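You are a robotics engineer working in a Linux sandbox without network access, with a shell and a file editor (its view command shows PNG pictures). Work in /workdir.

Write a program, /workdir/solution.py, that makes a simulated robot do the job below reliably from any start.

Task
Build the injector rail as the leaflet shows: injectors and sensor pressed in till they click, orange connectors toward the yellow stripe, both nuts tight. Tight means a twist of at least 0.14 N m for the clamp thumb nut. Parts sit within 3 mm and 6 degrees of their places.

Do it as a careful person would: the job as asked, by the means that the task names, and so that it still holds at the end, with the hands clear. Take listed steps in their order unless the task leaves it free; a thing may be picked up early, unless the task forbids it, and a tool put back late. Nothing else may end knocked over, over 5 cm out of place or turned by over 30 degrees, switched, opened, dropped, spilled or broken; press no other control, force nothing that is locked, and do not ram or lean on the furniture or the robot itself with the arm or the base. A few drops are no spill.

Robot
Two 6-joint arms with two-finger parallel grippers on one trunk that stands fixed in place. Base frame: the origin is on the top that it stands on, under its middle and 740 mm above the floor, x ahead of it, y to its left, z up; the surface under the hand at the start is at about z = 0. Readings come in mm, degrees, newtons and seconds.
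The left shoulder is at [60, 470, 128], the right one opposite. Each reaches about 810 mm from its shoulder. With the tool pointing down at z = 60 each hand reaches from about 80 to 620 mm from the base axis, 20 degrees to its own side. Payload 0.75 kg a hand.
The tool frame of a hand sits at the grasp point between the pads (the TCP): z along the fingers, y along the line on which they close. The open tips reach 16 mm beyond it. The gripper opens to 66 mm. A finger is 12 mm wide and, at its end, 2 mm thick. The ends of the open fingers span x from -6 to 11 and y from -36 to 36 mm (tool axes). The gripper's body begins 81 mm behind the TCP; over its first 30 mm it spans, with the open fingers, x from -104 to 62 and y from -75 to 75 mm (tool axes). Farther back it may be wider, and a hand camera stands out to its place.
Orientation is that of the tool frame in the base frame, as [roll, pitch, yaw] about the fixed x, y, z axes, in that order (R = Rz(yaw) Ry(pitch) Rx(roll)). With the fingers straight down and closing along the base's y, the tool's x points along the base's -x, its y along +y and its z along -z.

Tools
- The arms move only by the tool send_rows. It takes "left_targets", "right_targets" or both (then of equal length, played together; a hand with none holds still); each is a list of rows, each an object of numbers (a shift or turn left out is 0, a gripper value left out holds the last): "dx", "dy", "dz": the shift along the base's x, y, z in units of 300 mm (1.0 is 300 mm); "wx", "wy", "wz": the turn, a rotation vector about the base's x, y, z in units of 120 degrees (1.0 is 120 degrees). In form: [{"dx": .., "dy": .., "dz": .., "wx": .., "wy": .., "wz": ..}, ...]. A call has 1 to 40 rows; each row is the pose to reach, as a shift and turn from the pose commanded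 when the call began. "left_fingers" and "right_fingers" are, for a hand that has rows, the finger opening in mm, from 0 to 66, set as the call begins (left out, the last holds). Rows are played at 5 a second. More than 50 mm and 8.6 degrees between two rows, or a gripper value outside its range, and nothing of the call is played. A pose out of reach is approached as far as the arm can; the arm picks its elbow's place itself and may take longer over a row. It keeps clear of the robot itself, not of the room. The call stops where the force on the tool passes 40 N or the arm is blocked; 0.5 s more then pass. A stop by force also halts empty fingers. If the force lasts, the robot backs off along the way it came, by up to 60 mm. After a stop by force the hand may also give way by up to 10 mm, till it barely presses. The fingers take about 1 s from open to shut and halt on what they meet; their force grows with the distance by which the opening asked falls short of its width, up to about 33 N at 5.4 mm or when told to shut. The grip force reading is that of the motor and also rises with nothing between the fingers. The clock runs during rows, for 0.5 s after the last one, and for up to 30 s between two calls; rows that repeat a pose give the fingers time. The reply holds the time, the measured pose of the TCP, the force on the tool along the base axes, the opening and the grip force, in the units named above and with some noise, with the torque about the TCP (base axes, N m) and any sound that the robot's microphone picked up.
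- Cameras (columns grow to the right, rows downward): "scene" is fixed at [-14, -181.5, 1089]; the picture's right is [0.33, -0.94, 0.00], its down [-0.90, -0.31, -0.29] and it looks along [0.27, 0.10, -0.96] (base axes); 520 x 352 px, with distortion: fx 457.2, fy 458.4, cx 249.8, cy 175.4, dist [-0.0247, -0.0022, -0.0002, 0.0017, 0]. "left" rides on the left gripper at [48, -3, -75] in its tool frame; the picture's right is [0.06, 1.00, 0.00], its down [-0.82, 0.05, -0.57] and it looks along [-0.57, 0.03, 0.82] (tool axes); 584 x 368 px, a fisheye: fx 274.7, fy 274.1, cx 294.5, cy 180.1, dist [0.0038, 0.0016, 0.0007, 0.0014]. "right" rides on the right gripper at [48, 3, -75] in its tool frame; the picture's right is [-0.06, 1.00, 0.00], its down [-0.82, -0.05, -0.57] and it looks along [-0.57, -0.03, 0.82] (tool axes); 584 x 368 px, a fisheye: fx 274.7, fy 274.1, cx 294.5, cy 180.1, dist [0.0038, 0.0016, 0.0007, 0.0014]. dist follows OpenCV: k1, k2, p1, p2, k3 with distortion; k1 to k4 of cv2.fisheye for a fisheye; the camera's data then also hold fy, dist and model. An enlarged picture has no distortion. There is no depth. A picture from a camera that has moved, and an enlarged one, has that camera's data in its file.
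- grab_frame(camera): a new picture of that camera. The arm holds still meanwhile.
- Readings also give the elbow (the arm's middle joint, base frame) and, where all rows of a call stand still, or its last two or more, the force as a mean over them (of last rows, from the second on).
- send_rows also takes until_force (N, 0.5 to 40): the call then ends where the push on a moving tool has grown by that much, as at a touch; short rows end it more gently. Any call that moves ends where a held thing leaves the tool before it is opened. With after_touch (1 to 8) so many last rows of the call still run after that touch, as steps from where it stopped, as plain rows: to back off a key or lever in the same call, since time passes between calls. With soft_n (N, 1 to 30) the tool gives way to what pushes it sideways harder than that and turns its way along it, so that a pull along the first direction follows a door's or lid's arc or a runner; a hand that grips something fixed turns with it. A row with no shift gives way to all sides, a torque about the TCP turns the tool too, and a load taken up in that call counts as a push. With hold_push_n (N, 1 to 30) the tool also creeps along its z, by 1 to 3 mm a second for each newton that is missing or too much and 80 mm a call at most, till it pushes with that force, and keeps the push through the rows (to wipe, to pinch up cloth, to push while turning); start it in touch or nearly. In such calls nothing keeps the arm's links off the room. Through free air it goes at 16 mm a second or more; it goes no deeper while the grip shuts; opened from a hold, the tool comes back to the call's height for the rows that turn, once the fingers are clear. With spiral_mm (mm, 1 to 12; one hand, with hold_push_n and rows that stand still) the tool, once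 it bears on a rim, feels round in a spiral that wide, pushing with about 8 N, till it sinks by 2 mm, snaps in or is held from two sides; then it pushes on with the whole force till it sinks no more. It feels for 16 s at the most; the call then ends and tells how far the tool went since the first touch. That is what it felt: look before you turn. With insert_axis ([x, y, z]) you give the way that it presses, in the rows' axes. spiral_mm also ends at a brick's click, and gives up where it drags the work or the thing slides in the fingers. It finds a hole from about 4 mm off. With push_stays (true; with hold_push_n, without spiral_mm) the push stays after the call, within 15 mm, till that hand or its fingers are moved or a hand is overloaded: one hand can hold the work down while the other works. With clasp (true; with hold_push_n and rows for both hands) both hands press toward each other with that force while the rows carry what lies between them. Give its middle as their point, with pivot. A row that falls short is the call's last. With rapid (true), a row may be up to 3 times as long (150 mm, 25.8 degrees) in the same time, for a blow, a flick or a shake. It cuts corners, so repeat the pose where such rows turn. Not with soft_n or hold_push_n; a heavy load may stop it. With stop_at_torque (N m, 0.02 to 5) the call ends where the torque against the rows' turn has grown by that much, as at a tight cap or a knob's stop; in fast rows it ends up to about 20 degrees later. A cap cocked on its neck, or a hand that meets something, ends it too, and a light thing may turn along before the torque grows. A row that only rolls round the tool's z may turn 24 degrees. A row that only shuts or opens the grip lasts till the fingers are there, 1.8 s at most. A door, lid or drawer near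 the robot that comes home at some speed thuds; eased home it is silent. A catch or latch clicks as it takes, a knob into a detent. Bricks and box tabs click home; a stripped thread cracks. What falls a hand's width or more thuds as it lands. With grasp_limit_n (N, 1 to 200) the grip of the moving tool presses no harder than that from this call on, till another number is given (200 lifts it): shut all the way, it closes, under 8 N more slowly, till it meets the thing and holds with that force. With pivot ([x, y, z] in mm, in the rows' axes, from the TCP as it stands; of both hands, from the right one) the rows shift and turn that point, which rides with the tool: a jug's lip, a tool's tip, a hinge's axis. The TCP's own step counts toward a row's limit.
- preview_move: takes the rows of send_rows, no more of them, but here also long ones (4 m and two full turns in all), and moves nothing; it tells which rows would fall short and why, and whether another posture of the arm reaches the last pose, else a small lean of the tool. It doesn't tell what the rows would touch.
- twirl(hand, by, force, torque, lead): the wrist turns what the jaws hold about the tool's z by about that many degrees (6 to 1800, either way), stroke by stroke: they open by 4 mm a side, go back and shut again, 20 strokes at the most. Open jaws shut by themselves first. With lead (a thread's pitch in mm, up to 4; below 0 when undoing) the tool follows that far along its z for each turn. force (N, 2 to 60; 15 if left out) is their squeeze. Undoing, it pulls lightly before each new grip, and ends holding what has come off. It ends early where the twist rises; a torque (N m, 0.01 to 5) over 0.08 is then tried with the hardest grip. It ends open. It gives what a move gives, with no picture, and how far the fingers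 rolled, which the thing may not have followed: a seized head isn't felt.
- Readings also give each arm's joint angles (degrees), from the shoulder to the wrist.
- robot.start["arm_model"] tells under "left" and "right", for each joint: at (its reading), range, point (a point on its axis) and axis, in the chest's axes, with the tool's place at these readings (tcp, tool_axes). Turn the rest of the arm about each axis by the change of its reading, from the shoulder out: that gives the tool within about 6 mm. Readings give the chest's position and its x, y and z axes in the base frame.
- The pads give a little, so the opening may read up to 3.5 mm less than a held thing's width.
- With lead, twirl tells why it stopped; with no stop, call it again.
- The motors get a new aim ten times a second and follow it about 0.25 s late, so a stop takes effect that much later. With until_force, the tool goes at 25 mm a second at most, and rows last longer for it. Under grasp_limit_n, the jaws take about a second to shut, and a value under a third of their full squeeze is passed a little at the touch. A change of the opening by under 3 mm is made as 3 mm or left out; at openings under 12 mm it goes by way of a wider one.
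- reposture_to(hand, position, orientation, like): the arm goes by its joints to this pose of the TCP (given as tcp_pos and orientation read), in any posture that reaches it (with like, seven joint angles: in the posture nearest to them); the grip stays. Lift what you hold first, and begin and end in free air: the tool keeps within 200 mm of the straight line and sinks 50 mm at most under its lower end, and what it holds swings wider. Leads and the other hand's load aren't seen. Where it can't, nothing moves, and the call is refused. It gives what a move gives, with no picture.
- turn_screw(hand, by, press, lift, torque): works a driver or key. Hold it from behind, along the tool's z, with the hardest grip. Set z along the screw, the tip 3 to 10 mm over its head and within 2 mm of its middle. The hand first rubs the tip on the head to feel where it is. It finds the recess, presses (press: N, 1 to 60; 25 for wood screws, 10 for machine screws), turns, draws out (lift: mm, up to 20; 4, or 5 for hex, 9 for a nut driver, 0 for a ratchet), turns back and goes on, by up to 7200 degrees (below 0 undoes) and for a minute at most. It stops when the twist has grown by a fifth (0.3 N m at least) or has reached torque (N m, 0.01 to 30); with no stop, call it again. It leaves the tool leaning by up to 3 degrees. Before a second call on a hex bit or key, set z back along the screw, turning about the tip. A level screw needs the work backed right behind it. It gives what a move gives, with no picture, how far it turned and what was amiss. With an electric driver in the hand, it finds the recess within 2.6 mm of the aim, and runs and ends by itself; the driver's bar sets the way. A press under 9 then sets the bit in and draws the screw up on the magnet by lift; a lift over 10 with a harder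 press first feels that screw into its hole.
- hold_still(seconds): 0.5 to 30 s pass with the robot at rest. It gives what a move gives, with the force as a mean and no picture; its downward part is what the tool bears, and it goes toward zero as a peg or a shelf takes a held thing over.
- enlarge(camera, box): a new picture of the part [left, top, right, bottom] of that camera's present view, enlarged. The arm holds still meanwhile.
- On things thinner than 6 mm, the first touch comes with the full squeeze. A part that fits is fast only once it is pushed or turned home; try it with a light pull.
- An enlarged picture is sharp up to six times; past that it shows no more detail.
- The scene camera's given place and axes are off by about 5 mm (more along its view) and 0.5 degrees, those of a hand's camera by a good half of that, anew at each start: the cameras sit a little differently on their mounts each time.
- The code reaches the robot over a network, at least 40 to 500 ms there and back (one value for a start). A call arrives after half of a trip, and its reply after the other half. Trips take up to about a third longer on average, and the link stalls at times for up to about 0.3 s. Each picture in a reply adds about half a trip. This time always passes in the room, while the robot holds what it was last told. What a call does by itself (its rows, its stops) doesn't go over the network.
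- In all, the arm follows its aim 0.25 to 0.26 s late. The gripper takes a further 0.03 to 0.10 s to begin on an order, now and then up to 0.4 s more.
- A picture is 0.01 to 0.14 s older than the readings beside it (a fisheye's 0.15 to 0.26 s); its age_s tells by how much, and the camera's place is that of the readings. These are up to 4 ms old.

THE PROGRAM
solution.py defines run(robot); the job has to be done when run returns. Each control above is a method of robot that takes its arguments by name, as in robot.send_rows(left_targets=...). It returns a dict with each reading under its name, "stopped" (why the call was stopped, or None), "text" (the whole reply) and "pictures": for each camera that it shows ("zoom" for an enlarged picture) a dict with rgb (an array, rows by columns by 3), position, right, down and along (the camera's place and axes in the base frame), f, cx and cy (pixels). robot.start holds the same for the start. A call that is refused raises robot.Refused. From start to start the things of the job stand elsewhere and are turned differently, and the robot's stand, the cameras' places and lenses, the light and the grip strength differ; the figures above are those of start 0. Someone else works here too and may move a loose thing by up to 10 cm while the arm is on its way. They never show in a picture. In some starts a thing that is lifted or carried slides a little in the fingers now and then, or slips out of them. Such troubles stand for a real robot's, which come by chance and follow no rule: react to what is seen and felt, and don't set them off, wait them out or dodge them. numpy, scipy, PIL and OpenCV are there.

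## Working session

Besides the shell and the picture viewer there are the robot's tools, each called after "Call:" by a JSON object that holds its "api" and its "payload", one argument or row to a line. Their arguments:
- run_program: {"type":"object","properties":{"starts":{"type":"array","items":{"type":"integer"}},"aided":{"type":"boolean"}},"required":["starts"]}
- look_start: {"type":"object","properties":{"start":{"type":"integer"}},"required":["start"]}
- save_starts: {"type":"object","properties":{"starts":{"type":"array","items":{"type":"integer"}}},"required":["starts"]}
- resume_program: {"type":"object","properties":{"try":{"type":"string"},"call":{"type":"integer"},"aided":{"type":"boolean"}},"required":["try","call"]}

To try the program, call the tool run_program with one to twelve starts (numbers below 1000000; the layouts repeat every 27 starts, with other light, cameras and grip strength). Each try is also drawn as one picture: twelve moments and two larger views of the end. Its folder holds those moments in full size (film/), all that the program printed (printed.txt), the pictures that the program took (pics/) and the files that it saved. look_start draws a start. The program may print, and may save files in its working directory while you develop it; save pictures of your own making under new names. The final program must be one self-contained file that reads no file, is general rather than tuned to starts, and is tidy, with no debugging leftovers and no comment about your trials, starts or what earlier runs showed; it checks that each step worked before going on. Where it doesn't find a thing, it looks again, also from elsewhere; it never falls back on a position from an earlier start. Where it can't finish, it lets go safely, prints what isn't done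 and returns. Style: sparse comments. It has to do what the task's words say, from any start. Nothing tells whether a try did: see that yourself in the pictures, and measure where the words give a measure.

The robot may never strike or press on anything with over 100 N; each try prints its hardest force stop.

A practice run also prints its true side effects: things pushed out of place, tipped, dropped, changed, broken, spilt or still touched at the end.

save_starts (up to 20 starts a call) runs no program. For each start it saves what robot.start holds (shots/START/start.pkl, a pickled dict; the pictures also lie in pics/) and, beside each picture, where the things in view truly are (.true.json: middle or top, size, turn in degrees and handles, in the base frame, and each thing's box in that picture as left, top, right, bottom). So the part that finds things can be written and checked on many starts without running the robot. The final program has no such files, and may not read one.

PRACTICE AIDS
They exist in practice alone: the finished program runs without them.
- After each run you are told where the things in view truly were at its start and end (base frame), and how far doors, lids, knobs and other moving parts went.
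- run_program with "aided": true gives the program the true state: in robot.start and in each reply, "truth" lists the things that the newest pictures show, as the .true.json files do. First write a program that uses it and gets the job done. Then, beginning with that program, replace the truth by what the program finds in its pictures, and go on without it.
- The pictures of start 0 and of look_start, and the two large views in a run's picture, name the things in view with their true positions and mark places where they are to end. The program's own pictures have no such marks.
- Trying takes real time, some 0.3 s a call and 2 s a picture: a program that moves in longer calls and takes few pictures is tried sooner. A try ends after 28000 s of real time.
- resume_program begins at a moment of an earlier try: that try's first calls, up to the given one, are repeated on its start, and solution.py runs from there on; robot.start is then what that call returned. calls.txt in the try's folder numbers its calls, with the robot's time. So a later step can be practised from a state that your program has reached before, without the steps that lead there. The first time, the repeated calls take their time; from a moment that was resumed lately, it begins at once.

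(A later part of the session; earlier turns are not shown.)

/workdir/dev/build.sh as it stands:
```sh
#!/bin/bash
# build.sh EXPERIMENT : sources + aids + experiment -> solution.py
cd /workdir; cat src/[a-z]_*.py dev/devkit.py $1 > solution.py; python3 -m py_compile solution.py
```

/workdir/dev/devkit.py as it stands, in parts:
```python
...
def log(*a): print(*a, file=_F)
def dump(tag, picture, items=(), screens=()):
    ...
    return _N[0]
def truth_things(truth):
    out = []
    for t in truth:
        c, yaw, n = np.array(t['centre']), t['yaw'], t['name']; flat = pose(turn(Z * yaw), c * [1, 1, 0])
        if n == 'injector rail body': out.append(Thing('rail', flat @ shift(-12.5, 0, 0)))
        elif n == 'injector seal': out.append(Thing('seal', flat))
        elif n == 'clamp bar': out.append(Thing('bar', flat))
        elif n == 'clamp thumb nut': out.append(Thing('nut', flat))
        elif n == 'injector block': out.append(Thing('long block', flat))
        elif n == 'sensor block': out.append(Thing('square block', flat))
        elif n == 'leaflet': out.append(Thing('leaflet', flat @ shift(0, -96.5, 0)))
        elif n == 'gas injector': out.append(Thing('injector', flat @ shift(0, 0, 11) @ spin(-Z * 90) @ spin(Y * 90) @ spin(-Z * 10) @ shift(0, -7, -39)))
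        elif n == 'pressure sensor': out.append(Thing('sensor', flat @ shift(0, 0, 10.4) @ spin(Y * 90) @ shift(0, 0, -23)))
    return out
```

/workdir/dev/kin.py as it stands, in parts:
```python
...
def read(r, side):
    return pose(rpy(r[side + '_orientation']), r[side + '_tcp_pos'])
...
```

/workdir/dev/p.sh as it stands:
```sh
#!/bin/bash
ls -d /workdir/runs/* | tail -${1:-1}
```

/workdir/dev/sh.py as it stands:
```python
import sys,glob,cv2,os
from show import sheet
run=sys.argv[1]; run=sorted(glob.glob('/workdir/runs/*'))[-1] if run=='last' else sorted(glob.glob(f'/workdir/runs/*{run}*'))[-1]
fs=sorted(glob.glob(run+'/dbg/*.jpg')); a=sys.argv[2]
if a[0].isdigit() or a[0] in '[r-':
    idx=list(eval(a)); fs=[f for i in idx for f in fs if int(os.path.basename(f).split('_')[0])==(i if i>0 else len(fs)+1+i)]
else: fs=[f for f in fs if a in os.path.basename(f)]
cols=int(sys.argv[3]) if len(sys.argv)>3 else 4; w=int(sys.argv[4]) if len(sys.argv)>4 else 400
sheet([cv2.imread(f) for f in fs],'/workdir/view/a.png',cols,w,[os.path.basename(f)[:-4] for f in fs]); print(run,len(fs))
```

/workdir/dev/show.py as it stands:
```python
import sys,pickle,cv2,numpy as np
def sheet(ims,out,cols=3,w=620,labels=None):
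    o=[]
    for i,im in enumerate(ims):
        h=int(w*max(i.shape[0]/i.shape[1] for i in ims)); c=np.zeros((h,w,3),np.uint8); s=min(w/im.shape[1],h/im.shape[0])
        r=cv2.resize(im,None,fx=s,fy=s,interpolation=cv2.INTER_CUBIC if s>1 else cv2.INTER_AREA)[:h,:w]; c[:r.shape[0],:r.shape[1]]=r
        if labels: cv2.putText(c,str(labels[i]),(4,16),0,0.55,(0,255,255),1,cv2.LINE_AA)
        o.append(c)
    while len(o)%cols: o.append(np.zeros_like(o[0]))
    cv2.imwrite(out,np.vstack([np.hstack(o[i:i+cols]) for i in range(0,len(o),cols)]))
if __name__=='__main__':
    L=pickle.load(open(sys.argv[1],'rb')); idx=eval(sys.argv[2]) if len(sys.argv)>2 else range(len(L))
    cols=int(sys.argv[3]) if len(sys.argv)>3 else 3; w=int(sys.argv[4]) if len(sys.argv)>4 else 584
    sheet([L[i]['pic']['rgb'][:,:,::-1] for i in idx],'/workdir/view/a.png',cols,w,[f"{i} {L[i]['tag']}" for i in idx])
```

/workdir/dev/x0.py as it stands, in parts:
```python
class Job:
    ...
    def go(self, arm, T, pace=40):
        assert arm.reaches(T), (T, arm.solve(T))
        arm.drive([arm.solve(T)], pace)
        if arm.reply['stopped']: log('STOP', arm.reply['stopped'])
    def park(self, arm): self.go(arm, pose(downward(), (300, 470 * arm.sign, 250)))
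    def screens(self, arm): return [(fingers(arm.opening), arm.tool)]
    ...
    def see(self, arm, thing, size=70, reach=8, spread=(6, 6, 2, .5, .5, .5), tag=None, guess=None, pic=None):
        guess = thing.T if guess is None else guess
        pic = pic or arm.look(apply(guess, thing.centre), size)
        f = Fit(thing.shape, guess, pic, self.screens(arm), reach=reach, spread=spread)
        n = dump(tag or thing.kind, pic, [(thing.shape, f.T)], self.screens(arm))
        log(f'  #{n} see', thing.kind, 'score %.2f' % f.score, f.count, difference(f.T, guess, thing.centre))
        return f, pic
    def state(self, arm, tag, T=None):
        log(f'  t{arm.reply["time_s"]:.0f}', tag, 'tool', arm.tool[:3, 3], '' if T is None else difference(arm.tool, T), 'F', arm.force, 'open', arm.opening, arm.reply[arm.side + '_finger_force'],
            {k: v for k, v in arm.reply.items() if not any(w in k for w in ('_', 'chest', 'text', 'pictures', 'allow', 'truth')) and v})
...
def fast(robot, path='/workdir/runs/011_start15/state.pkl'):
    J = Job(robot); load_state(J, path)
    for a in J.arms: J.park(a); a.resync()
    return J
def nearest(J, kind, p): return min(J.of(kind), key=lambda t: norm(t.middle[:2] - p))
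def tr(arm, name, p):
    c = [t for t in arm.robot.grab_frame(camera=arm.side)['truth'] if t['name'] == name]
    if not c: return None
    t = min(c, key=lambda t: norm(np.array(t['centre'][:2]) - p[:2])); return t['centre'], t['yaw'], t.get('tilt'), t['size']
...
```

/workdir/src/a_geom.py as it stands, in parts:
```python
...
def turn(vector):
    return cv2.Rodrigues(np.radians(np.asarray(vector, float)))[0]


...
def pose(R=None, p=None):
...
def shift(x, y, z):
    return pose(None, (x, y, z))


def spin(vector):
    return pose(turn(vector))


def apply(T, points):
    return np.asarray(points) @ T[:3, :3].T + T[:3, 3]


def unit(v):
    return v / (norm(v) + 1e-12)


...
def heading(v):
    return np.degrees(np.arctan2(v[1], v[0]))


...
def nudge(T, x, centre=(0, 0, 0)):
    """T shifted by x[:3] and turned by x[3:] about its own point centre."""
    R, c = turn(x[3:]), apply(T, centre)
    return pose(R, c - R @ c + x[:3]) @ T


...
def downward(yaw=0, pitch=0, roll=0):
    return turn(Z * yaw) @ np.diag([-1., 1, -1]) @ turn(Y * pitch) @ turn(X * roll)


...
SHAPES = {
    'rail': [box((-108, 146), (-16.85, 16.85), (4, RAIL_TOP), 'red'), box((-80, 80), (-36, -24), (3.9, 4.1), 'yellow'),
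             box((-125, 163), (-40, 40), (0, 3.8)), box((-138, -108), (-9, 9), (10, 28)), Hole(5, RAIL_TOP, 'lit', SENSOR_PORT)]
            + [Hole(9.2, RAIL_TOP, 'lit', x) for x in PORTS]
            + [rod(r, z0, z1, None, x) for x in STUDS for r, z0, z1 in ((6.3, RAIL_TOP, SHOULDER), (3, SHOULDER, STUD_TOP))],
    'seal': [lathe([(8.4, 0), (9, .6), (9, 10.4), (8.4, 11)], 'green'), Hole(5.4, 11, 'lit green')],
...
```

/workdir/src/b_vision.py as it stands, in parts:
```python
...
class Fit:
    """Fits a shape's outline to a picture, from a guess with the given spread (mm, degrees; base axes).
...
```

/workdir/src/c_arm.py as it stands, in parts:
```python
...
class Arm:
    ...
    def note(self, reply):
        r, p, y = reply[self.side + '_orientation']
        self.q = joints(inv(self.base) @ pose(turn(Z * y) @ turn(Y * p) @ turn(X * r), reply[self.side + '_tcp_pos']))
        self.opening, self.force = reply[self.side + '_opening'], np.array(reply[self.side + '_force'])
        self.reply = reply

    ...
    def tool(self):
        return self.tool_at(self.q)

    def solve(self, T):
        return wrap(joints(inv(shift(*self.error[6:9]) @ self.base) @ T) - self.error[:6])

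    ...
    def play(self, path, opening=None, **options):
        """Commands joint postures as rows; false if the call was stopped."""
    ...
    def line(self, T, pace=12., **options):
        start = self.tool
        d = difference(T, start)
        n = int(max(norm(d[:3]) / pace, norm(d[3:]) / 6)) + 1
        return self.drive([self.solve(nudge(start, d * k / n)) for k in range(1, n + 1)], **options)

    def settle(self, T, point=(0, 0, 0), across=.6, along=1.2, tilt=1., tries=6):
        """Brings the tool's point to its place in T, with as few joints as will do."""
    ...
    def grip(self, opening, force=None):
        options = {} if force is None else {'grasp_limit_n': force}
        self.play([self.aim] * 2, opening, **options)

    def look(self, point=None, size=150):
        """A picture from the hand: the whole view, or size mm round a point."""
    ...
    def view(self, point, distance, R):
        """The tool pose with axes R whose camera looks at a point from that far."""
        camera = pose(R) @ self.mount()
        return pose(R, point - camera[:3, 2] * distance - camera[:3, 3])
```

```bash
cd /workdir; cat $(dev/p.sh)/out.txt | cut -c1-250; cd dev; python3 sh.py last "[2,3,4,6,8,9,10,12]" 4 380
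```

```text
  #1 see seal score 0.94 159 [ 5.98 -2.65 -0.91  0.3  -0.22 -0.  ]
  t28 at tool [200.16  39.61  21.29] [ 0.16 -0.07  0.29 -0.52 -0.25  0.03] F [-1.2 -5.2  0.1] open 28.1 0.0 {}
  t30 gripped tool [200.27  40.21  21.29] [ 0.26  0.53  0.29 -0.32 -0.25  0.03] F [0.6 1.  0.8] open 15.2 2.4 {}
  t33 lifted tool [198.73  40.22 137.95]  F [-3.2 -9.2 -5.5] open 15.2 2.8 {}
  #2 see seal score 0.55 83 [ 0.24  0.32 -1.19  3.74  1.41  0.15]
held [ 3.39  0.38 23.9 ] [ 0.08 -0.03 -1.  ]
True
  t43 over tool [288.79 -14.03  60.  ] [-0.09 -0.41  2.08 -0.15 -0.08 -0.07] F [-3.2 -5.3 -1.5] open 15.2 2.4 {}
  #3 see seal score 0.67 80 [ 1.71 -0.34 -1.8   2.39  0.2   0.39]
  t46 push tool [290.83 -10.43  52.62] [ 1.94  3.18 -5.3   1.15 -0.68 -0.16] F [0.5 1.  6.5] open 14.8 2.2 {}

([282.0, -6.0, 39.0], -25.0, 3, [18.0, 18.0, 11.0])
  #4 see seal score 0.54 63 [ 1.52 -0.04  1.62 -0.87  3.02  0.04]
  t48 push tool [290.73 -10.43  49.92] [ 1.84  3.19 -7.99  1.15 -0.68 -0.16] F [-0.6 -1.2 10.8] open 15.2 3.3 {}

([282.0, -6.0, 39.0], -22.0, 1, [18.0, 18.0, 11.0])
  #5 see seal score 0.71 86 [ 1.08 -0.13  5.26  1.04  3.16  0.45]
  t52 up tool [290.73 -10.63  53.22]  F [ 0.  -2.9 -1.5] open 26.2 0.1 {}
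([280.0, -9.0, 37.0], -22.0, 32, [18.0, 18.0, 11.0]) [285.49 -13.23  34.02]
  #6 see seal score 0.43 76 [ 0.81 -0.5  -0.07 -0.83 -3.07 -0.04]
  #7 see seal score 0.90 152 [ 5.91 -3.69  0.6   0.19 -0.33 -0.01]
  t74 at tool [386.37  82.6   20.57] [-0.91 -0.06 -0.43  0.76 -0.   -0.11] F [-1.9  3.5 -0.2] open 28.1 0.1 {}
  t77 gripped tool [387.28  81.9   21.82] [ 0.01 -0.76  0.82  0.55 -0.07 -0.02] F [ 1.2 -0.7  1.9] open 15.6 2.2 {}
  t80 lifted tool [388.41  82.83 136.76]  F [ 4.8 -5.8  1.5] open 15.6 1.0 {}
  #8 see seal score 0.78 107 [ 0.44 -0.05 -1.46  2.45 -3.57  0.17]
held [ 1.53 -0.11 22.6 ] [ 0.07  0.02 -1.  ]
True
  t92 over tool [286.87  26.67  59.46] [-0.45 -0.2   2.85  0.71 -0.33 -0.07] F [ 3.3 -5.6  0.9] open 15.6 1.1 {}
  #9 see seal score 0.78 90 [ 0.11 -0.91 -0.86  1.4   3.34  0.03]
  t94 push tool [288.55  26.38  50.25] [ 1.23 -0.49 -6.36 -0.28 -1.06  0.  ] F [ 1.5 -2.5 12.8] open 15.6 1.7 {}

([280.0, 28.0, 35.0], -157.0, 0, [18.0, 18.0, 11.0])
  #10 see seal score 0.86 97 [ 2.27 -0.88 -3.81  0.79 -3.22  0.06]
  t97 push tool [288.66  26.48  50.27] [ 1.34 -0.39 -6.34 -0.38 -1.06  0.  ] F [ 1.6 -2.6 13.1] open 15.6 2.5 {}

([280.0, 29.0, 35.0], -157.0, 0, [18.0, 18.0, 11.0])
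  #11 see seal score 0.84 95 [ 2.02 -0.81 -3.4   1.36 -2.88  0.12]
  t100 up tool [286.32  25.79  55.13]  F [ 0.7 -0.6 -1.3] open 25.8 0.1 {}
([280.0, 29.0, 35.0], -157.0, 0, [18.0, 18.0, 11.0]) [285.79  26.77  34.02]
  #12 see seal score 0.74 132 [ 0.44 -0.55  0.02  0.67 -2.12  0.17]
/workdir/runs/017_start15 8
```

View /workdir/view/a.png

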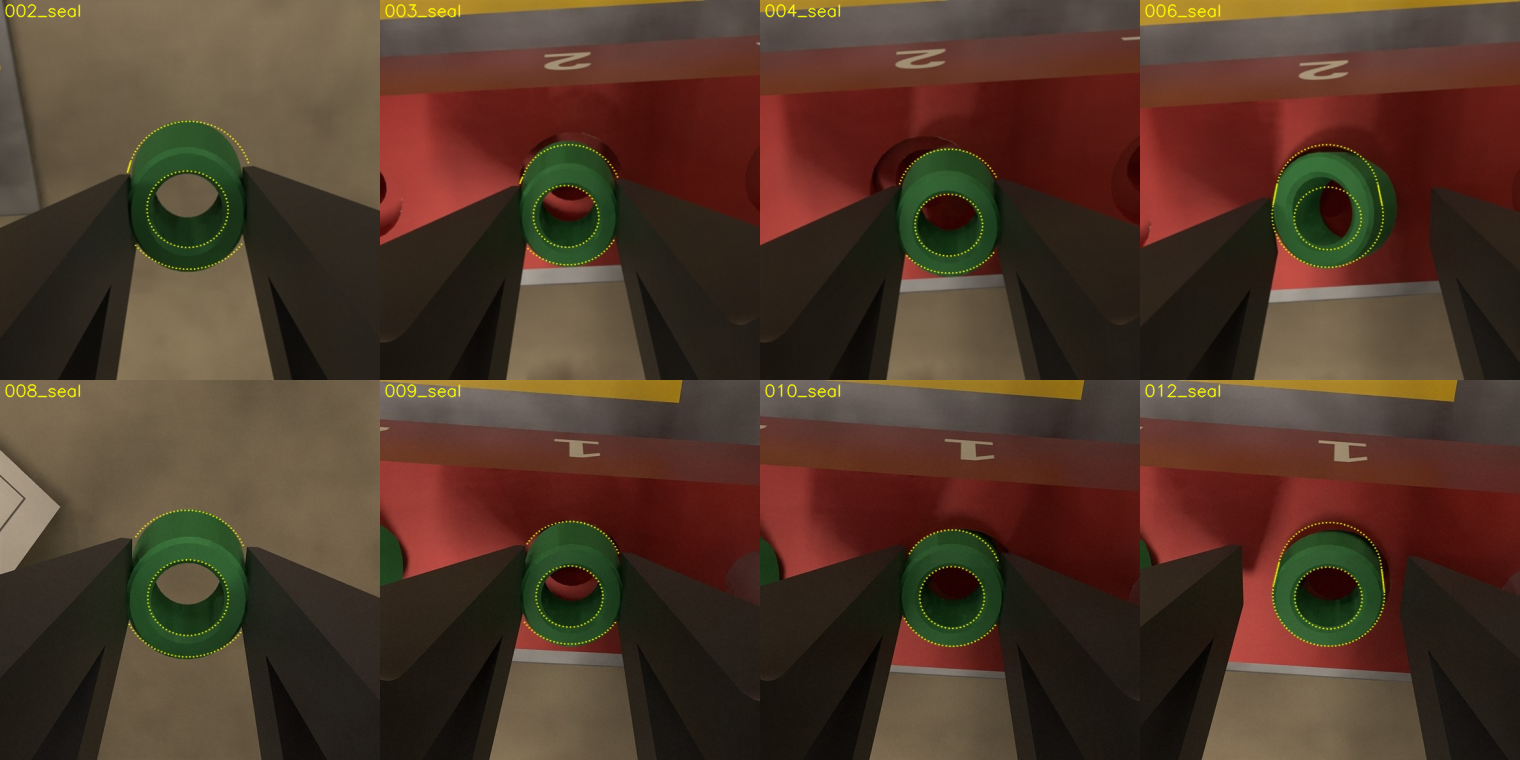

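```bash
cd /workdir; cat >> dev/x0.py <<'EOF'
def see_injector(J, arm, t, size=130):
    pic = arm.look(t.middle, size); best = None
    c = t.middle; axis = t.T[:3, 2]
    for flip in (0, 180):
        for roll in (0, 200):
            g = nudge(t.T, np.r_[0, 0, 0, 0, 0, flip], t.centre); g = g @ shift(0, 7, 0) @ spin(Z * roll) @ shift(0, -7, 0) if roll else g
            g[2, 3] = 11
            f = Fit(t.shape, g, pic, J.screens(arm), reach=10, spread=(8, 8, 1, 6, 6, 6))
            if best is None or f.score > best.score: best = f
    f = Fit(t.shape, best.T, pic, J.screens(arm), reach=2, spread=(8, 8, .5, 6, 6, 6))
    n = dump('inj', pic, [(t.shape, f.T)], J.screens(arm)); t.T = f.T
    log(f'  #{n} injector %.2f' % f.score, f.T[:3, 3], 'axis', f.T[:3, 2], 'plug', f.T[:3, 1])
EOF
cat > dev/x2.py <<'EOF'
def run(robot):
    J = fast(robot); L, R = J.arms; arm = L
    s = nearest(J, 'seal', (400, 319))
    J.go(arm, shift(0, 0, 100) @ arm.view(s.middle, 125, downward(0, -25))); arm.line(arm.view(s.middle, 125, downward(0, -25)))
    f, _ = J.see(arm, s, 30); J.park(L)
    arm = R
    for x in (-20, 128):
        p = apply(J.rail.T, (x, 0, 34))
        J.go(arm, shift(0, 0, 60) @ arm.view(p, 150, downward(0, 25))); arm.line(arm.view(p, 150, downward(0, 25)))
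        pic = arm.look(p, 40); dump('port', pic, [(SHAPES['rail'], J.rail.T)]); arm.line(shift(0, 0, 60) @ arm.tool)
    t = nearest(J, 'injector', (177, -76))
    J.go(arm, arm.view(t.middle, 220, downward(60, 10))); see_injector(J, arm, t)
    a = t.T[:3, 2]; tip = apply(t.T, (0, 0, 70))
    Rg = min((downward(heading(a) + k) for k in (0, 180)), key=lambda R: abs(arm.solve(pose(R, tip))[5]))
    log('yaw', heading(-Rg[:, 0]), heading(a))
    G = pose(Rg, tip * [1, 1, 0] + Z * 5) @ shift(-3.3, 0, -16)
    J.go(arm, shift(0, 0, 60) @ G); arm.grip(24); arm.line(shift(0, 0, 20) @ G); see_injector(J, arm, t); tip = apply(t.T, (0, 0, 70))
    G = pose(Rg, tip * [1, 1, 0] + Z * 4) @ shift(-3.3, 0, -16)
    arm.line(G, 5); arm.settle(G, across=1); J.state(arm, 'at', G)
    arm.grip(0, 2); arm.play([arm.aim] * 3); J.state(arm, 'gripped', G)
    for ang in (20, 40, 60, 80, 90, 91):
        T = shift(*(a * [1, 1, 0] * 70 * (np.cos(np.radians(ang)) - 1) + Z * (70 * np.sin(np.radians(ang)) - 8 * (ang > 50) + 25 * (ang > 90)))) @ G
        arm.line(T, 6); J.state(arm, f'arc {ang}', T); log(tr(arm, 'gas injector', arm.tool[:3, 3]))
        dump('arc', arm.look(apply(arm.tool, (0, 0, 30)), 160))
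EOF
dev/build.sh "dev/x0.py dev/x2.py"
```

```text
(no output)
```

Call:
{"api": "run_program", "payload": {
  "starts": [15],
  "aided": true
}}

```text
start 15: the program ran to its end; ended at 62 s after 44 calls; force stops 0; side effects: none; picture: runs/018_start15/film.png
truly, at the start (base frame, mm): injector rail body middle [280.0, -42.0, 45.0], turned -90.0 degrees; injector seal middle [89.0, 207.0, 6.0], turned 158.0 degrees; injector seal middle [400.0, 319.0, 6.0], turned 29.0 degrees; injector seal middle [194.0, 39.0, 6.0], turned 57.0 degrees; injector seal middle [379.0, 84.0, 6.0], turned -118.0 degrees; clamp bar middle [236.0, -240.0, 4.0], turned -5.0 degrees; gas injector middle [221.0, 241.0, 10.0], turned 170.0 degrees; gas injector middle [375.0, -25.0, 10.0], turned -164.0 degrees; gas injector middle [476.0, 249.0, 10.0], turned -163.0 degrees; gas injector middle [177.0, -76.0, 10.0], turned -24.0 degrees; clamp thumb nut middle [466.0, -371.0, 8.0], turned 101.0 degrees; clamp thumb nut middle [174.0, -148.0, 8.0], turned -41.0 degrees; pressure sensor middle [87.0, -228.0, 11.0], turned 112.0 degrees; injector block middle [315.0, 250.0, 16.0], turned -90.0 degrees; leaflet middle [529.0, -125.0, 133.0], turned -88.0 degrees; sensor block middle [360.0, -360.0, 10.0], turned -90.0 degrees
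truly, at the end (base frame, mm): injector rail body middle [280.0, -42.0, 45.0], turned -90.0 degrees; injector seal middle [89.0, 207.0, 6.0], turned 158.0 degrees; injector seal middle [400.0, 319.0, 6.0], turned 29.0 degrees; injector seal middle [194.0, 39.0, 6.0], turned 57.0 degrees; injector seal middle [379.0, 84.0, 6.0], turned -118.0 degrees; clamp bar middle [236.0, -240.0, 4.0], turned -5.0 degrees; gas injector middle [221.0, 241.0, 10.0], turned 170.0 degrees; gas injector middle [375.0, -25.0, 10.0], turned -164.0 degrees; gas injector middle [476.0, 249.0, 10.0], turned -163.0 degrees; gas injector middle [160.0, 12.0, 10.0], turned -34.0 degrees; clamp thumb nut middle [466.0, -371.0, 8.0], turned 101.0 degrees; clamp thumb nut middle [174.0, -148.0, 8.0], turned -41.0 degrees; pressure sensor middle [87.0, -228.0, 11.0], turned 112.0 degrees; injector block middle [316.0, 253.0, 16.0], turned -90.0 degrees; leaflet middle [529.0, -125.0, 133.0], turned -88.0 degrees; sensor block middle [360.0, -360.0, 10.0], turned -90.0 degrees
```

```bash
cd /workdir; cat $(dev/p.sh)/out.txt | cut -c1-250; cd dev; python3 sh.py last "range(1,13)" 4 380
```

```text
  #1 see seal score 0.53 134 [ 8.04 -3.9   1.65  0.09 -0.68 -0.01]
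  #4 injector 0.63 [191.86 -41.12   7.56] axis [-0.41 -0.91  0.04] plug [ 0.9  -0.41 -0.14]
yaw 65.82466967076249 -114.17533032923751
  #5 injector 0.00 [190.08 -39.68  11.1 ] axis [-0.4  -0.91  0.04] plug [ 0.9  -0.41 -0.14]
  t45 at tool [163.11 -99.98  20.  ] [-0.04  0.65  0.    0.06 -0.18 -0.26] F [ 0.6 -2.1 -0.4] open 24.3 0.1 {}
  t48 gripped tool [162.01 -99.87  20.3 ] [-1.13  0.76  0.3   0.01 -0.05  0.14] F [-0.7 -1.1 -0.1] open 0.0 25.9 {}
  t50 arc 20 tool [164.55 -96.34  43.48] [-0.33  0.44 -0.46  0.04  0.03  0.13] F [ 1.2  4.7 -0.5] open 0.0 25.4 {}
([160.0, 12.0, 10.0], -34.0, 90, [22.0, 36.0, 78.0])
  t53 arc 40 tool [169.35 -86.02  64.19] [-0.5  -0.31 -0.8  -0.01  0.16  0.12] F [0.  1.6 0. ] open 0.0 26.0 {}
([160.0, 12.0, 10.0], -34.0, 90, [22.0, 36.0, 78.0])
  t55 arc 60 tool [176.43 -68.88  71.75] [-1.04 -0.15 -0.87 -0.32  0.19  0.02] F [-0.7 -0.1  0. ] open 0.0 26.0 {}
([160.0, 12.0, 10.0], -34.0, 90, [22.0, 36.0, 78.0])
  t57 arc 80 tool [185.14 -47.86  80.93] [-1.68  0.06 -0.01  0.04  0.02  0.01] F [-0.1 -0.6 -0.2] open 0.0 25.5 {}
([160.0, 12.0, 10.0], -34.0, 90, [22.0, 36.0, 78.0])
  t59 arc 90 tool [191.25 -36.7   81.27] [-0.54  0.14 -0.73 -0.23  0.15  0.11] F [ 1.   0.4 -0.5] open 0.0 26.1 {}
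([160.0, 12.0, 10.0], -34.0, 90, [22.0, 36.0, 78.0])
  t62 arc 91 tool [191.95 -35.64 104.76] [-0.33  0.08 -2.23 -0.1   0.19 -0.1 ] F [-0.5 -0.2 -1.9] open 0.0 25.2 {}
([160.0, 12.0, 10.0], -34.0, 90, [22.0, 36.0, 78.0])
/workdir/runs/018_start15 11
```

View /workdir/view/a.png

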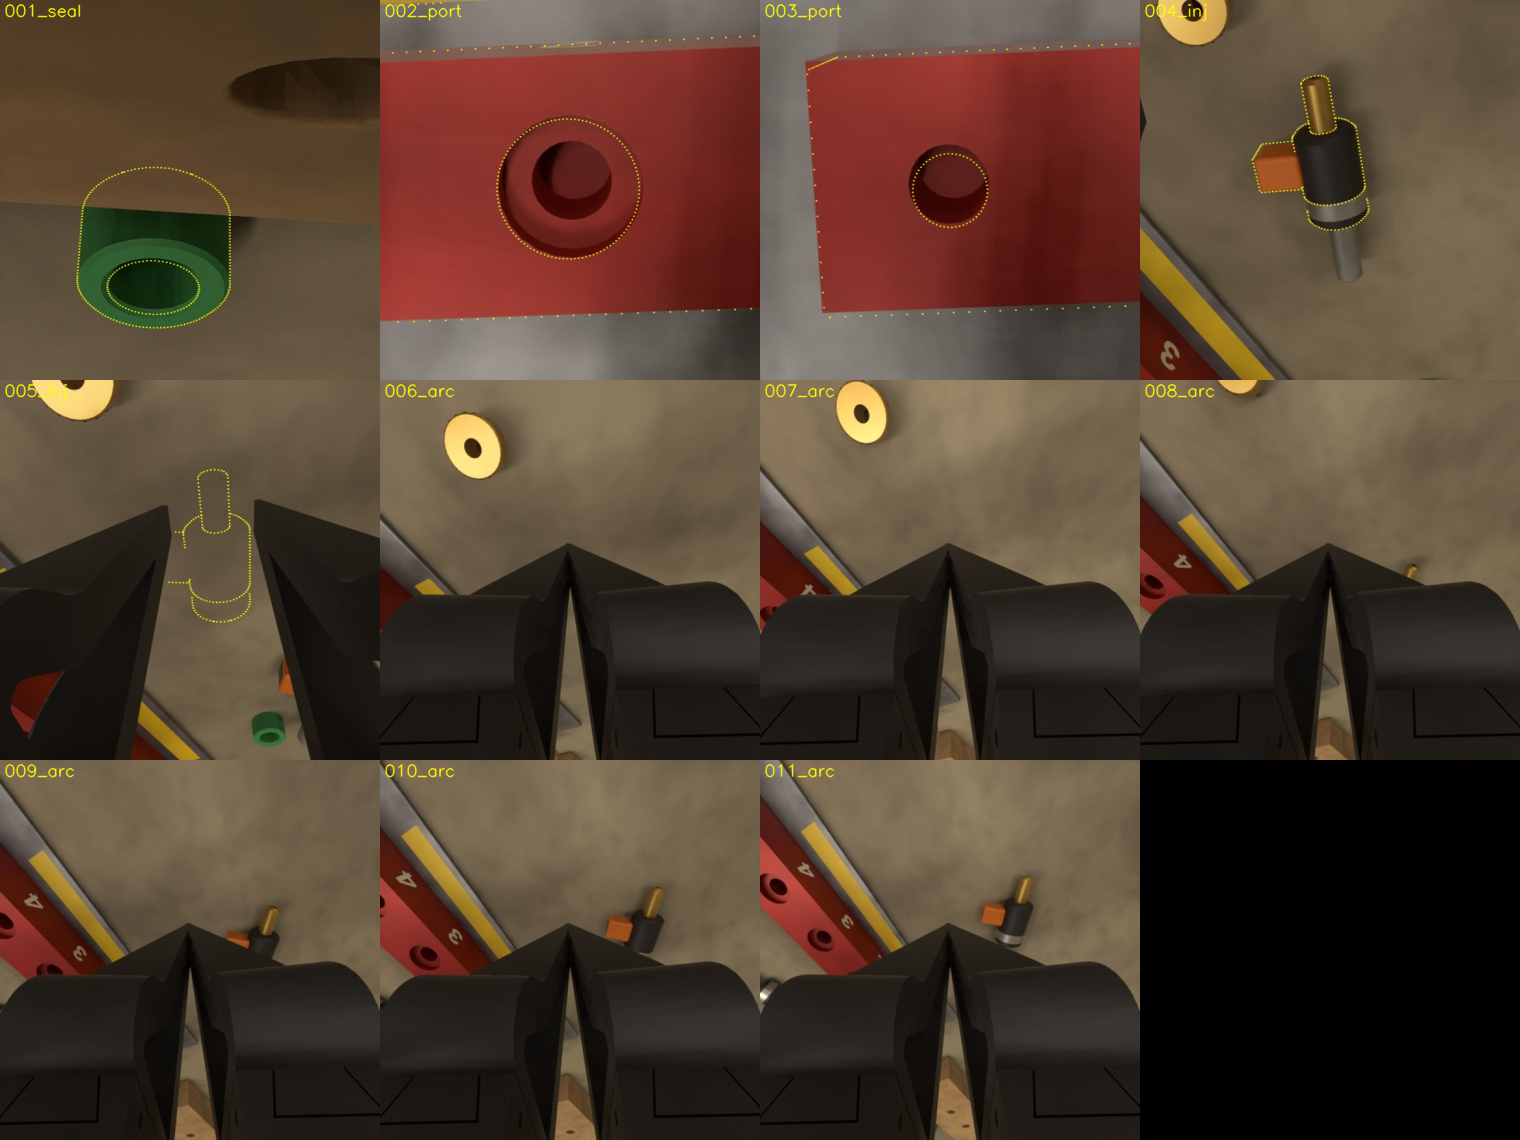

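```bash
cd /workdir; cat >> dev/x0.py <<'EOF'
def refresh(J, arm, t):
    c = [u for u in truth_things(arm.robot.grab_frame(camera=arm.side)['truth']) if u.kind == t.kind]
    u = min(c, key=lambda u: norm(u.middle - t.middle))
    if norm(u.middle - t.middle) > 20: t.T = u.T; log('moved'); return True
def hover_injector(J, arm, t, zg=70, side=None, lean=0):
    for k in range(2):
        J.go(arm, arm.view(t.middle, 220, downward(60 * -arm.sign, 10))); refresh(J, arm, t); see_injector(J, arm, t)
        a = t.T[:3, 2]; tip = apply(t.T, (0, 0, zg))
        Rg = min((downward(heading(a) + k) for k in (0, 180)), key=lambda R: abs(arm.solve(pose(R, tip))[5])) if side is None else downward(heading(a) + side)
        Rg = turn(unit(np.cross(Z, a)) * lean) @ Rg
        G = pose(Rg, tip * [1, 1, 0] + Z * 5) @ shift(-3.3, 0, -16)
        J.go(arm, shift(0, 0, 60) @ G); arm.grip(24); arm.line(shift(0, 0, 25) @ G)
        if not refresh(J, arm, t): break
        arm.line(shift(0, 0, 80) @ G)
    see_injector(J, arm, t); return Rg
EOF
cat > dev/x2.py <<'EOF'
def run(robot):
    J = fast(robot); L, R = J.arms; arm = R
    t = nearest(J, 'injector', (177, -76))
    Rg = hover_injector(J, arm, t); tip = apply(t.T, (0, 0, 70)); a = t.T[:3, 2]
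    G = pose(Rg, tip * [1, 1, 0] + Z * 4) @ shift(-3.3, 0, -16)
    arm.line(G, 5); arm.settle(G, across=1); J.state(arm, 'at', G)
    arm.grip(0, 2); arm.play([arm.aim] * 3); J.state(arm, 'gripped', G)
    for ang in (20, 40, 60, 80, 90, 91):
        T = shift(*(a * [1, 1, 0] * 70 * (np.cos(np.radians(ang)) - 1) + Z * (70 * np.sin(np.radians(ang)) - 8 * (ang > 50) + 25 * (ang > 90)))) @ G
        arm.line(T, 6); J.state(arm, f'arc {ang}', T); log(tr(arm, 'gas injector', arm.tool[:3, 3]))
        dump('arc', arm.look(apply(arm.tool, (0, 0, 30)), 160))
    for k in range(3):
        arm.note(robot.hold_still(seconds=4)); J.state(arm, 'wait'); log(tr(arm, 'gas injector', arm.tool[:3, 3]))
    dump('arc', arm.look(apply(arm.tool, (0, 0, 30)), 160))
EOF
dev/build.sh "dev/x0.py dev/x2.py"
```

```text
(no output)
```

Call:
{"api": "run_program", "payload": {
  "starts": [15],
  "aided": true
}}

```text
start 15: the program ran to its end; ended at 56 s after 43 calls; force stops 0; side effects: ir injector3 is still touched; picture: runs/019_start15/film.png
truly, at the start (base frame, mm): injector rail body middle [280.0, -42.0, 45.0], turned -90.0 degrees; injector seal middle [89.0, 207.0, 6.0], turned 158.0 degrees; injector seal middle [400.0, 319.0, 6.0], turned 29.0 degrees; injector seal middle [194.0, 39.0, 6.0], turned 57.0 degrees; injector seal middle [379.0, 84.0, 6.0], turned -118.0 degrees; clamp bar middle [236.0, -240.0, 4.0], turned -5.0 degrees; gas injector middle [221.0, 241.0, 10.0], turned 170.0 degrees; gas injector middle [375.0, -25.0, 10.0], turned -164.0 degrees; gas injector middle [476.0, 249.0, 10.0], turned -163.0 degrees; gas injector middle [177.0, -76.0, 10.0], turned -24.0 degrees; clamp thumb nut middle [466.0, -371.0, 8.0], turned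 101.0 degrees; clamp thumb nut middle [174.0, -148.0, 8.0], turned -41.0 degrees; pressure sensor middle [87.0, -228.0, 11.0], turned 112.0 degrees; injector block middle [315.0, 250.0, 16.0], turned -90.0 degrees; leaflet middle [529.0, -125.0, 133.0], turned -88.0 degrees; sensor block middle [360.0, -360.0, 10.0], turned -90.0 degrees
truly, at the end (base frame, mm): injector rail body middle [280.0, -42.0, 45.0], turned -90.0 degrees; injector seal middle [89.0, 207.0, 6.0], turned 158.0 degrees; injector seal middle [400.0, 319.0, 6.0], turned 29.0 degrees; injector seal middle [194.0, 39.0, 6.0], turned 57.0 degrees; injector seal middle [379.0, 84.0, 6.0], turned -118.0 degrees; clamp bar middle [236.0, -240.0, 4.0], turned -5.0 degrees; gas injector middle [221.0, 241.0, 10.0], turned 170.0 degrees; gas injector middle [375.0, -25.0, 10.0], turned -164.0 degrees; gas injector middle [476.0, 249.0, 10.0], turned -163.0 degrees; gas injector middle [205.0, -12.0, 95.0], turned -22.0 degrees; clamp thumb nut middle [466.0, -371.0, 8.0], turned 101.0 degrees; clamp thumb nut middle [174.0, -148.0, 8.0], turned -41.0 degrees; pressure sensor middle [87.0, -228.0, 11.0], turned 112.0 degrees; injector block middle [315.0, 250.0, 16.0], turned -90.0 degrees; leaflet middle [529.0, -125.0, 133.0], turned -88.0 degrees; sensor block middle [360.0, -360.0, 10.0], turned -90.0 degrees
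```

```bash
cd /workdir; cat $(dev/p.sh)/out.txt | cut -c1-250; cd dev; python3 sh.py last "range(-8,0)" 4 380
```

```text
  #1 injector 0.52 [191.86 -40.77   7.75] axis [-0.41 -0.91  0.05] plug [ 0.9  -0.41 -0.14]
  #2 injector 0.43 [190.94 -42.33   9.02] axis [-0.4  -0.91  0.08] plug [ 0.9  -0.41 -0.16]
  t25 at tool [ 163.98 -102.79   19.99] [-0.15  0.34 -0.01 -0.26 -0.15  0.21] F [ 0.  -0.1  0. ] open 24.3 0.1 {}
  t28 gripped tool [ 163.78 -103.09   20.49] [-0.35  0.04  0.49 -0.47 -0.38  0.11] F [-0.6 -3.8 -0.1] open 8.4 4.4 {}
  t30 arc 20 tool [ 165.01 -100.85   41.67] [-0.82 -1.56 -2.28 -0.37  0.33 -0.2 ] F [-1.1 -4.5 -3.5] open 8.4 4.4 {}
([179.0, -75.0, 31.0], -21.0, 90, [22.0, 36.0, 78.0])
  t33 arc 40 tool [171.14 -87.14  64.69] [ 0.42  1.06 -0.3   0.05 -0.19  0.2 ] F [0.3 2.4 0.2] open 8.4 4.4 {}
([185.0, -61.0, 54.0], -24.0, 90, [22.0, 36.0, 78.0])
  t35 arc 60 tool [176.7  -70.89  71.95] [-1.51  0.34 -0.68 -0.27  0.06  0.19] F [-0.9 -1.  -1.5] open 8.4 4.4 {}
([190.0, -45.0, 61.0], -22.0, 90, [22.0, 36.0, 78.0])
  t37 arc 80 tool [186.01 -50.76  79.32] [-1.4  -0.36 -1.62 -0.23  0.15  0.19] F [-1.1 -4.9 -2.4] open 8.4 4.6 {}
([199.0, -25.0, 69.0], -22.0, 90, [22.0, 36.0, 78.0])
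  t39 arc 90 tool [191.22 -39.4   81.06] [-1.07 -0.08 -0.94 -0.28  0.05  0.18] F [-1.8 -4.2 -1.6] open 8.4 4.5 {}
([204.0, -13.0, 70.0], -22.0, 90, [22.0, 36.0, 78.0])
  t42 arc 91 tool [191.54 -37.54 104.15] [-1.25  0.66 -2.84 -0.33  0.19 -0.12] F [ 2.4  4.9 -1.8] open 8.4 4.1 {}
([205.0, -12.0, 93.0], -21.0, 90, [22.0, 36.0, 78.0])
  t46 wait tool [191.63 -37.54 104.45]  F [ 0.9  3.8 -0.8] open 8.4 4.8 {}
([205.0, -12.0, 94.0], -22.0, 90, [22.0, 36.0, 78.0])
  t51 wait tool [191.54 -37.44 104.85]  F [ 0.5  3.1 -0.8] open 8.4 4.6 {}
([205.0, -12.0, 94.0], -22.0, 90, [22.0, 36.0, 78.0])
  t56 wait tool [191.64 -37.45 105.15]  F [0.5 2.8 0.1] open 8.4 4.3 {}
([205.0, -12.0, 95.0], -22.0, 90, [22.0, 36.0, 78.0])
/workdir/runs/019_start15 8
```

View /workdir/view/a.png

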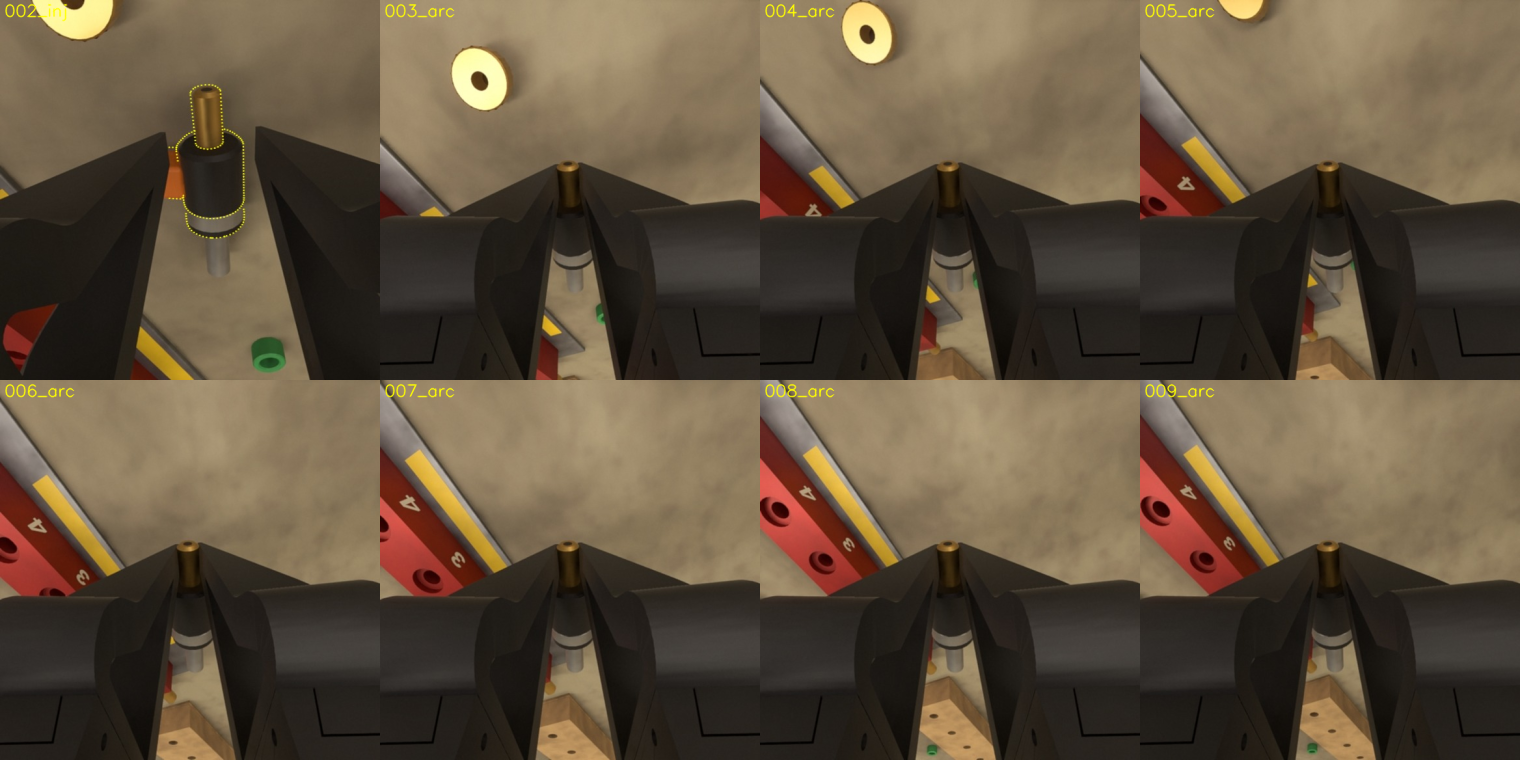

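```bash
cd /workdir; cat > dev/t10.py <<'EOF'
import pickle, sys, json, glob
exec(''.join(open(f).read() for f in sorted(glob.glob('/workdir/src/[a-d]_*.py'))))
d=open('/workdir/dev/devkit.py').read(); exec(d[d.index('def truth_things'):])
for s in range(27):
    st=pickle.load(open(f'/workdir/shots/{s}/start.pkl','rb'))
    tj=[json.load(open(f)) for f in glob.glob(f'/workdir/shots/{s}/pics/*.true.json')]
    tr={}
    for j in tj:
        for t in (j if isinstance(j,list) else j['things']): tr[(t['name'],tuple(t['centre']))]=t
    th=truth_things(tr.values()); rail=[t for t in th if t.kind=='rail'][0]
    def dd(p): return [norm(p[:2]-(60,y)) for y in (470,-470)]
    def f(p):
        l,r=dd(p); return ('B' if max(l,r)<570 else 'L' if l<r else 'R')+('%d'%min(l,r) if min(l,r)>545 or min(l,r)<190 else '')
    print(s, rail.T[:2,3].round(), int(heading(rail.T[:3,0])), 'rail', ' '.join(f(apply(rail.T,(x,0,0))) for x in (-94,-60,-20,0,20,60,94,128)), '|', ' | '.join(k[:3]+' '+' '.join(f(t.middle) for t in th if t.kind==k) for k in ('seal','injector','sensor','bar','nut')))
EOF
python3 dev/t10.py
```

```text
0 [ 257. -206.] 92 rail R R R R R R R R | sea B B L L578 | inj L L L R | sen R | bar R | nut R R
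1 [280. -30.] -90 rail L B B B B R R R | sea L L B R | inj L R549 L179 L | sen R | bar R | nut R R
2 [ 225. -253.] -83 rail R R R R R R R R | sea R L L R | inj L B R550 B | sen R | bar R | nut R R
3 [280.  70.] -90 rail L L L L B B B R | sea L L128 L L | inj L L L B | sen R | bar R | nut R R
4 [248.  45.] 18 rail B B B B B L L L | sea L L L L | inj L L L144 L | sen R | bar R | nut R R
5 [236. -71.] -164 rail R R B B B B R R | sea L L L L | inj L L179 L L | sen R588 | bar R | nut R R
6 [ 251. -221.] 77 rail R R R R R R R R | sea B B R568 B | inj L L L L | sen R | bar R | nut R R
7 [260.  57.] -96 rail L L L B B B B R | sea L L L L158 | inj L148 L141 L L | sen R | bar R | nut B R
8 [227.  -5.] 94 rail R B B B B B L L | sea L L B L | inj L L155 L L | sen R | bar R | nut R L
9 [ 271. -191.] -80 rail R R R R R R R R | sea R573 B B R | inj L R L L | sen R | bar R | nut R R
10 [ 280. -273.] -176 rail R R R R R R R R | sea B L R L | inj L L R L | sen R | bar R | nut R R
11 [191. -60.] -58 rail B B B B B R R R | sea L L R | inj L L L L | sen R | bar R | nut R R
12 [148. -98.] -91 rail B B B R R R R R | sea B R R L570 | inj L L L L | sen R | bar R | nut R R
13 [257. -86.] 179 rail R R R R R R B B | sea L L B L557 | inj L L B L | sen R | bar R170 | nut R R
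14 [ 245. -130.] 91 rail R R R R R R B B | sea L L L L | inj L183 B L L | sen R | bar R | nut B R
15 [280. -30.] -90 rail L B B B B R R R | sea L L B L | inj L R545 L B | sen R | bar R | nut R R
16 [282. -50.] -89 rail B B B B R R R R | sea L L120 L B | inj L L L R | sen R | bar R155 | nut R R
17 [ 324. -147.] 95 rail R R R R R R R B | sea B L R B | inj B L L L | sen R | bar R185 | nut R R
18 [ 132. -128.] -178 rail R R R R R R R R | sea L L L L | inj L B L L | sen R | bar R | nut R168 R
19 [280. -80.] -90 rail B B R R R R R R | sea L B B B | inj L560 L L R | sen R | bar R | nut R R
20 [270. -44.] -90 rail B B B B R R R R | sea L L L R562 | inj L L R R | sen R170 | bar R | nut R R
21 [296.   8.] 91 rail R R B B B L L L | sea L141 B L B554 | inj L L L L | sen L | bar R181 | nut B R
22 [ 295. -181.] -99 rail R R R R R R R R | sea R576 R B L | inj B L L R | sen R | bar R | nut R R
23 [217.  63.] -141 rail L L L B B B B B | sea L L L159 L | inj L184 L141 L L | sen R | bar R | nut R R
24 [286. -47.] -91 rail B B B B R R R R | sea B L L L | inj B L L R | sen R | bar R | nut R R
25 [302. -48.] -91 rail L B B R R R R R | sea L R L546 L | inj L L B L | sen R | bar R | nut R R137
26 [373. -96.] -95 rail R567 R R R R R R R | sea L B L L | inj B L L177 L | sen R | bar R | nut R R
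```

```bash
cd /workdir/dev; cat > raw.py <<'EOF'
import sys,glob,cv2,pickle,numpy as np
from show import sheet
ims=[];names=[]
for a in sys.argv[3:]:
    run,i=a.split(':')[:2]; f=glob.glob(sorted(glob.glob(f'/workdir/runs/{run}*'))[-1]+f'/dbg/{int(i):03d}_*.pkl')[0]
    im=pickle.load(open(f,'rb'))['data']['rgb'][:,:,::-1].astype('f4')
    if a.count(':')>1:
        x,y,w=map(int,a.split(':')[2].split(',')); im=im[y:y+w,x:x+w]
    im=(255*(im/max(60,np.percentile(im,99.5)))**.7).clip(0,255).astype('u1'); ims.append(im); names.append(a)
sheet(ims,'/workdir/view/a.png',int(sys.argv[1]),int(sys.argv[2]),names)
EOF
python3 raw.py 3 500 018:1:80,240,300 017:7:150,150,280 017:12:150,170,280; cat shape.py | head -50
```

```text
from ex import *
from vis import *
from show import sheet
from scipy.optimize import least_squares
def measure(model,T,pic,B,span):
    P,u,N,C=outline(model,T,pic,B)
    t=np.linspace(-span,span,61); S=response(pic,u[:,None]+t[:,None]*N[:,None],N,C,max(.7,span/8))
    raw=S/(1-np.abs(S)); peak=np.zeros_like(S,bool); peak[:,1:-1]=(raw[:,1:-1]>=raw[:,:-2])&(raw[:,1:-1]>raw[:,2:])
    V=np.where(peak,S*(1-.4*(t/span)**2),0); k=V.argmax(1)
    return P,u,N,C,t[k],np.clip(V.max(1)*2-.3,0,1)
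def shape_fit(make,v,views,sdv=2.,sdp=(5,3),spans=(12,8,5,4,3,3,3)):
    """views: list of [pic,T,blockers]; refines v and the poses"""
    v=np.array(v,float); v0=v.copy(); T0=[w[1].copy() for w in views]; n=len(v)
    for span in spans:
        rows=[];ds=[];ws=[]
        M=make(v); Md=[make(v+.01*e) for e in np.eye(n)]
        for i,(pic,T,B) in enumerate(views):
            J=[];
            for k,s in enumerate(M):
                if s.colour is None: continue
                only=[type('S',(),dict(pts=x.pts,planes=x.planes,colour=x.colour if j==k else None))() for j,x in enumerate(M)]
                try: P,u,N,C,d,w=measure(only,T,pic,B,span)
                except ValueError: continue
                if not len(P): continue
                # each sample lies between two vertices: move it with them
                D=s.pts[:,None]-s.pts[None]; c=apply(T,s.pts); idx=cv2.convexHull((c[:,:2]/c[:,2:]).astype('f4')*1000,returnPoints=False)[:,0]; a,b=idx,np.roll(idx,-1)
                e=s.pts[b]-s.pts[a]; f=np.clip(((P[:,None]-s.pts[a])*e).sum(2)/(e*e).sum(1),0,1); j=np.linalg.norm(s.pts[a]+f[...,None]*e-P[:,None],axis=2).argmin(1); f=f[np.arange(len(P)),j][:,None]
                R=np.zeros((len(P),n+6*len(views)))
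                for m in range(n):
                    dp=Md[m][k].pts-s.pts; R[:,m]=((project_c(pic,apply(T,P+dp[a[j]]*(1-f)+dp[b[j]]*f))-u)*N).sum(1)*100
                for m,ee in enumerate(np.eye(6)): R[:,n+6*i+m]=((project_c(pic,apply(nudge(T,ee*.01,np.zeros(3)),P))-u)*N).sum(1)*100
                rows.append(R);ds.append(d);ws.append(w)
        J=np.vstack(rows);d=np.concatenate(ds);w0=np.concatenate(ws)
        W=1/np.r_[np.ones(n)*sdv,np.tile(np.repeat(sdp,3),len(views))]**2
        off=np.r_[v-v0,np.concatenate([np.r_[w[1][:3,3]-t[:3,3],rvec(w[1][:3,:3]@t[:3,:3].T)] for w,t in zip(views,T0)])]
        x=np.zeros(len(W))
        for tol in (span,span/2,span/3,span/3):
            w=w0/(1+((d-J@x)/tol)**2)**2/4
            A=(J.T*w)@J+np.diag(W); x=np.linalg.solve(A,(J.T*w)@d-W*off)
        v+=x[:n]
        for i,w in enumerate(views): w[1]=nudge(w[1],x[n+6*i:][:6],np.zeros(3))
    print('fit',v,'sd',np.sqrt(np.diag(inv(A)))[:n],'inl',np.mean(np.abs(d-J@x)<1.2))
    return v
```

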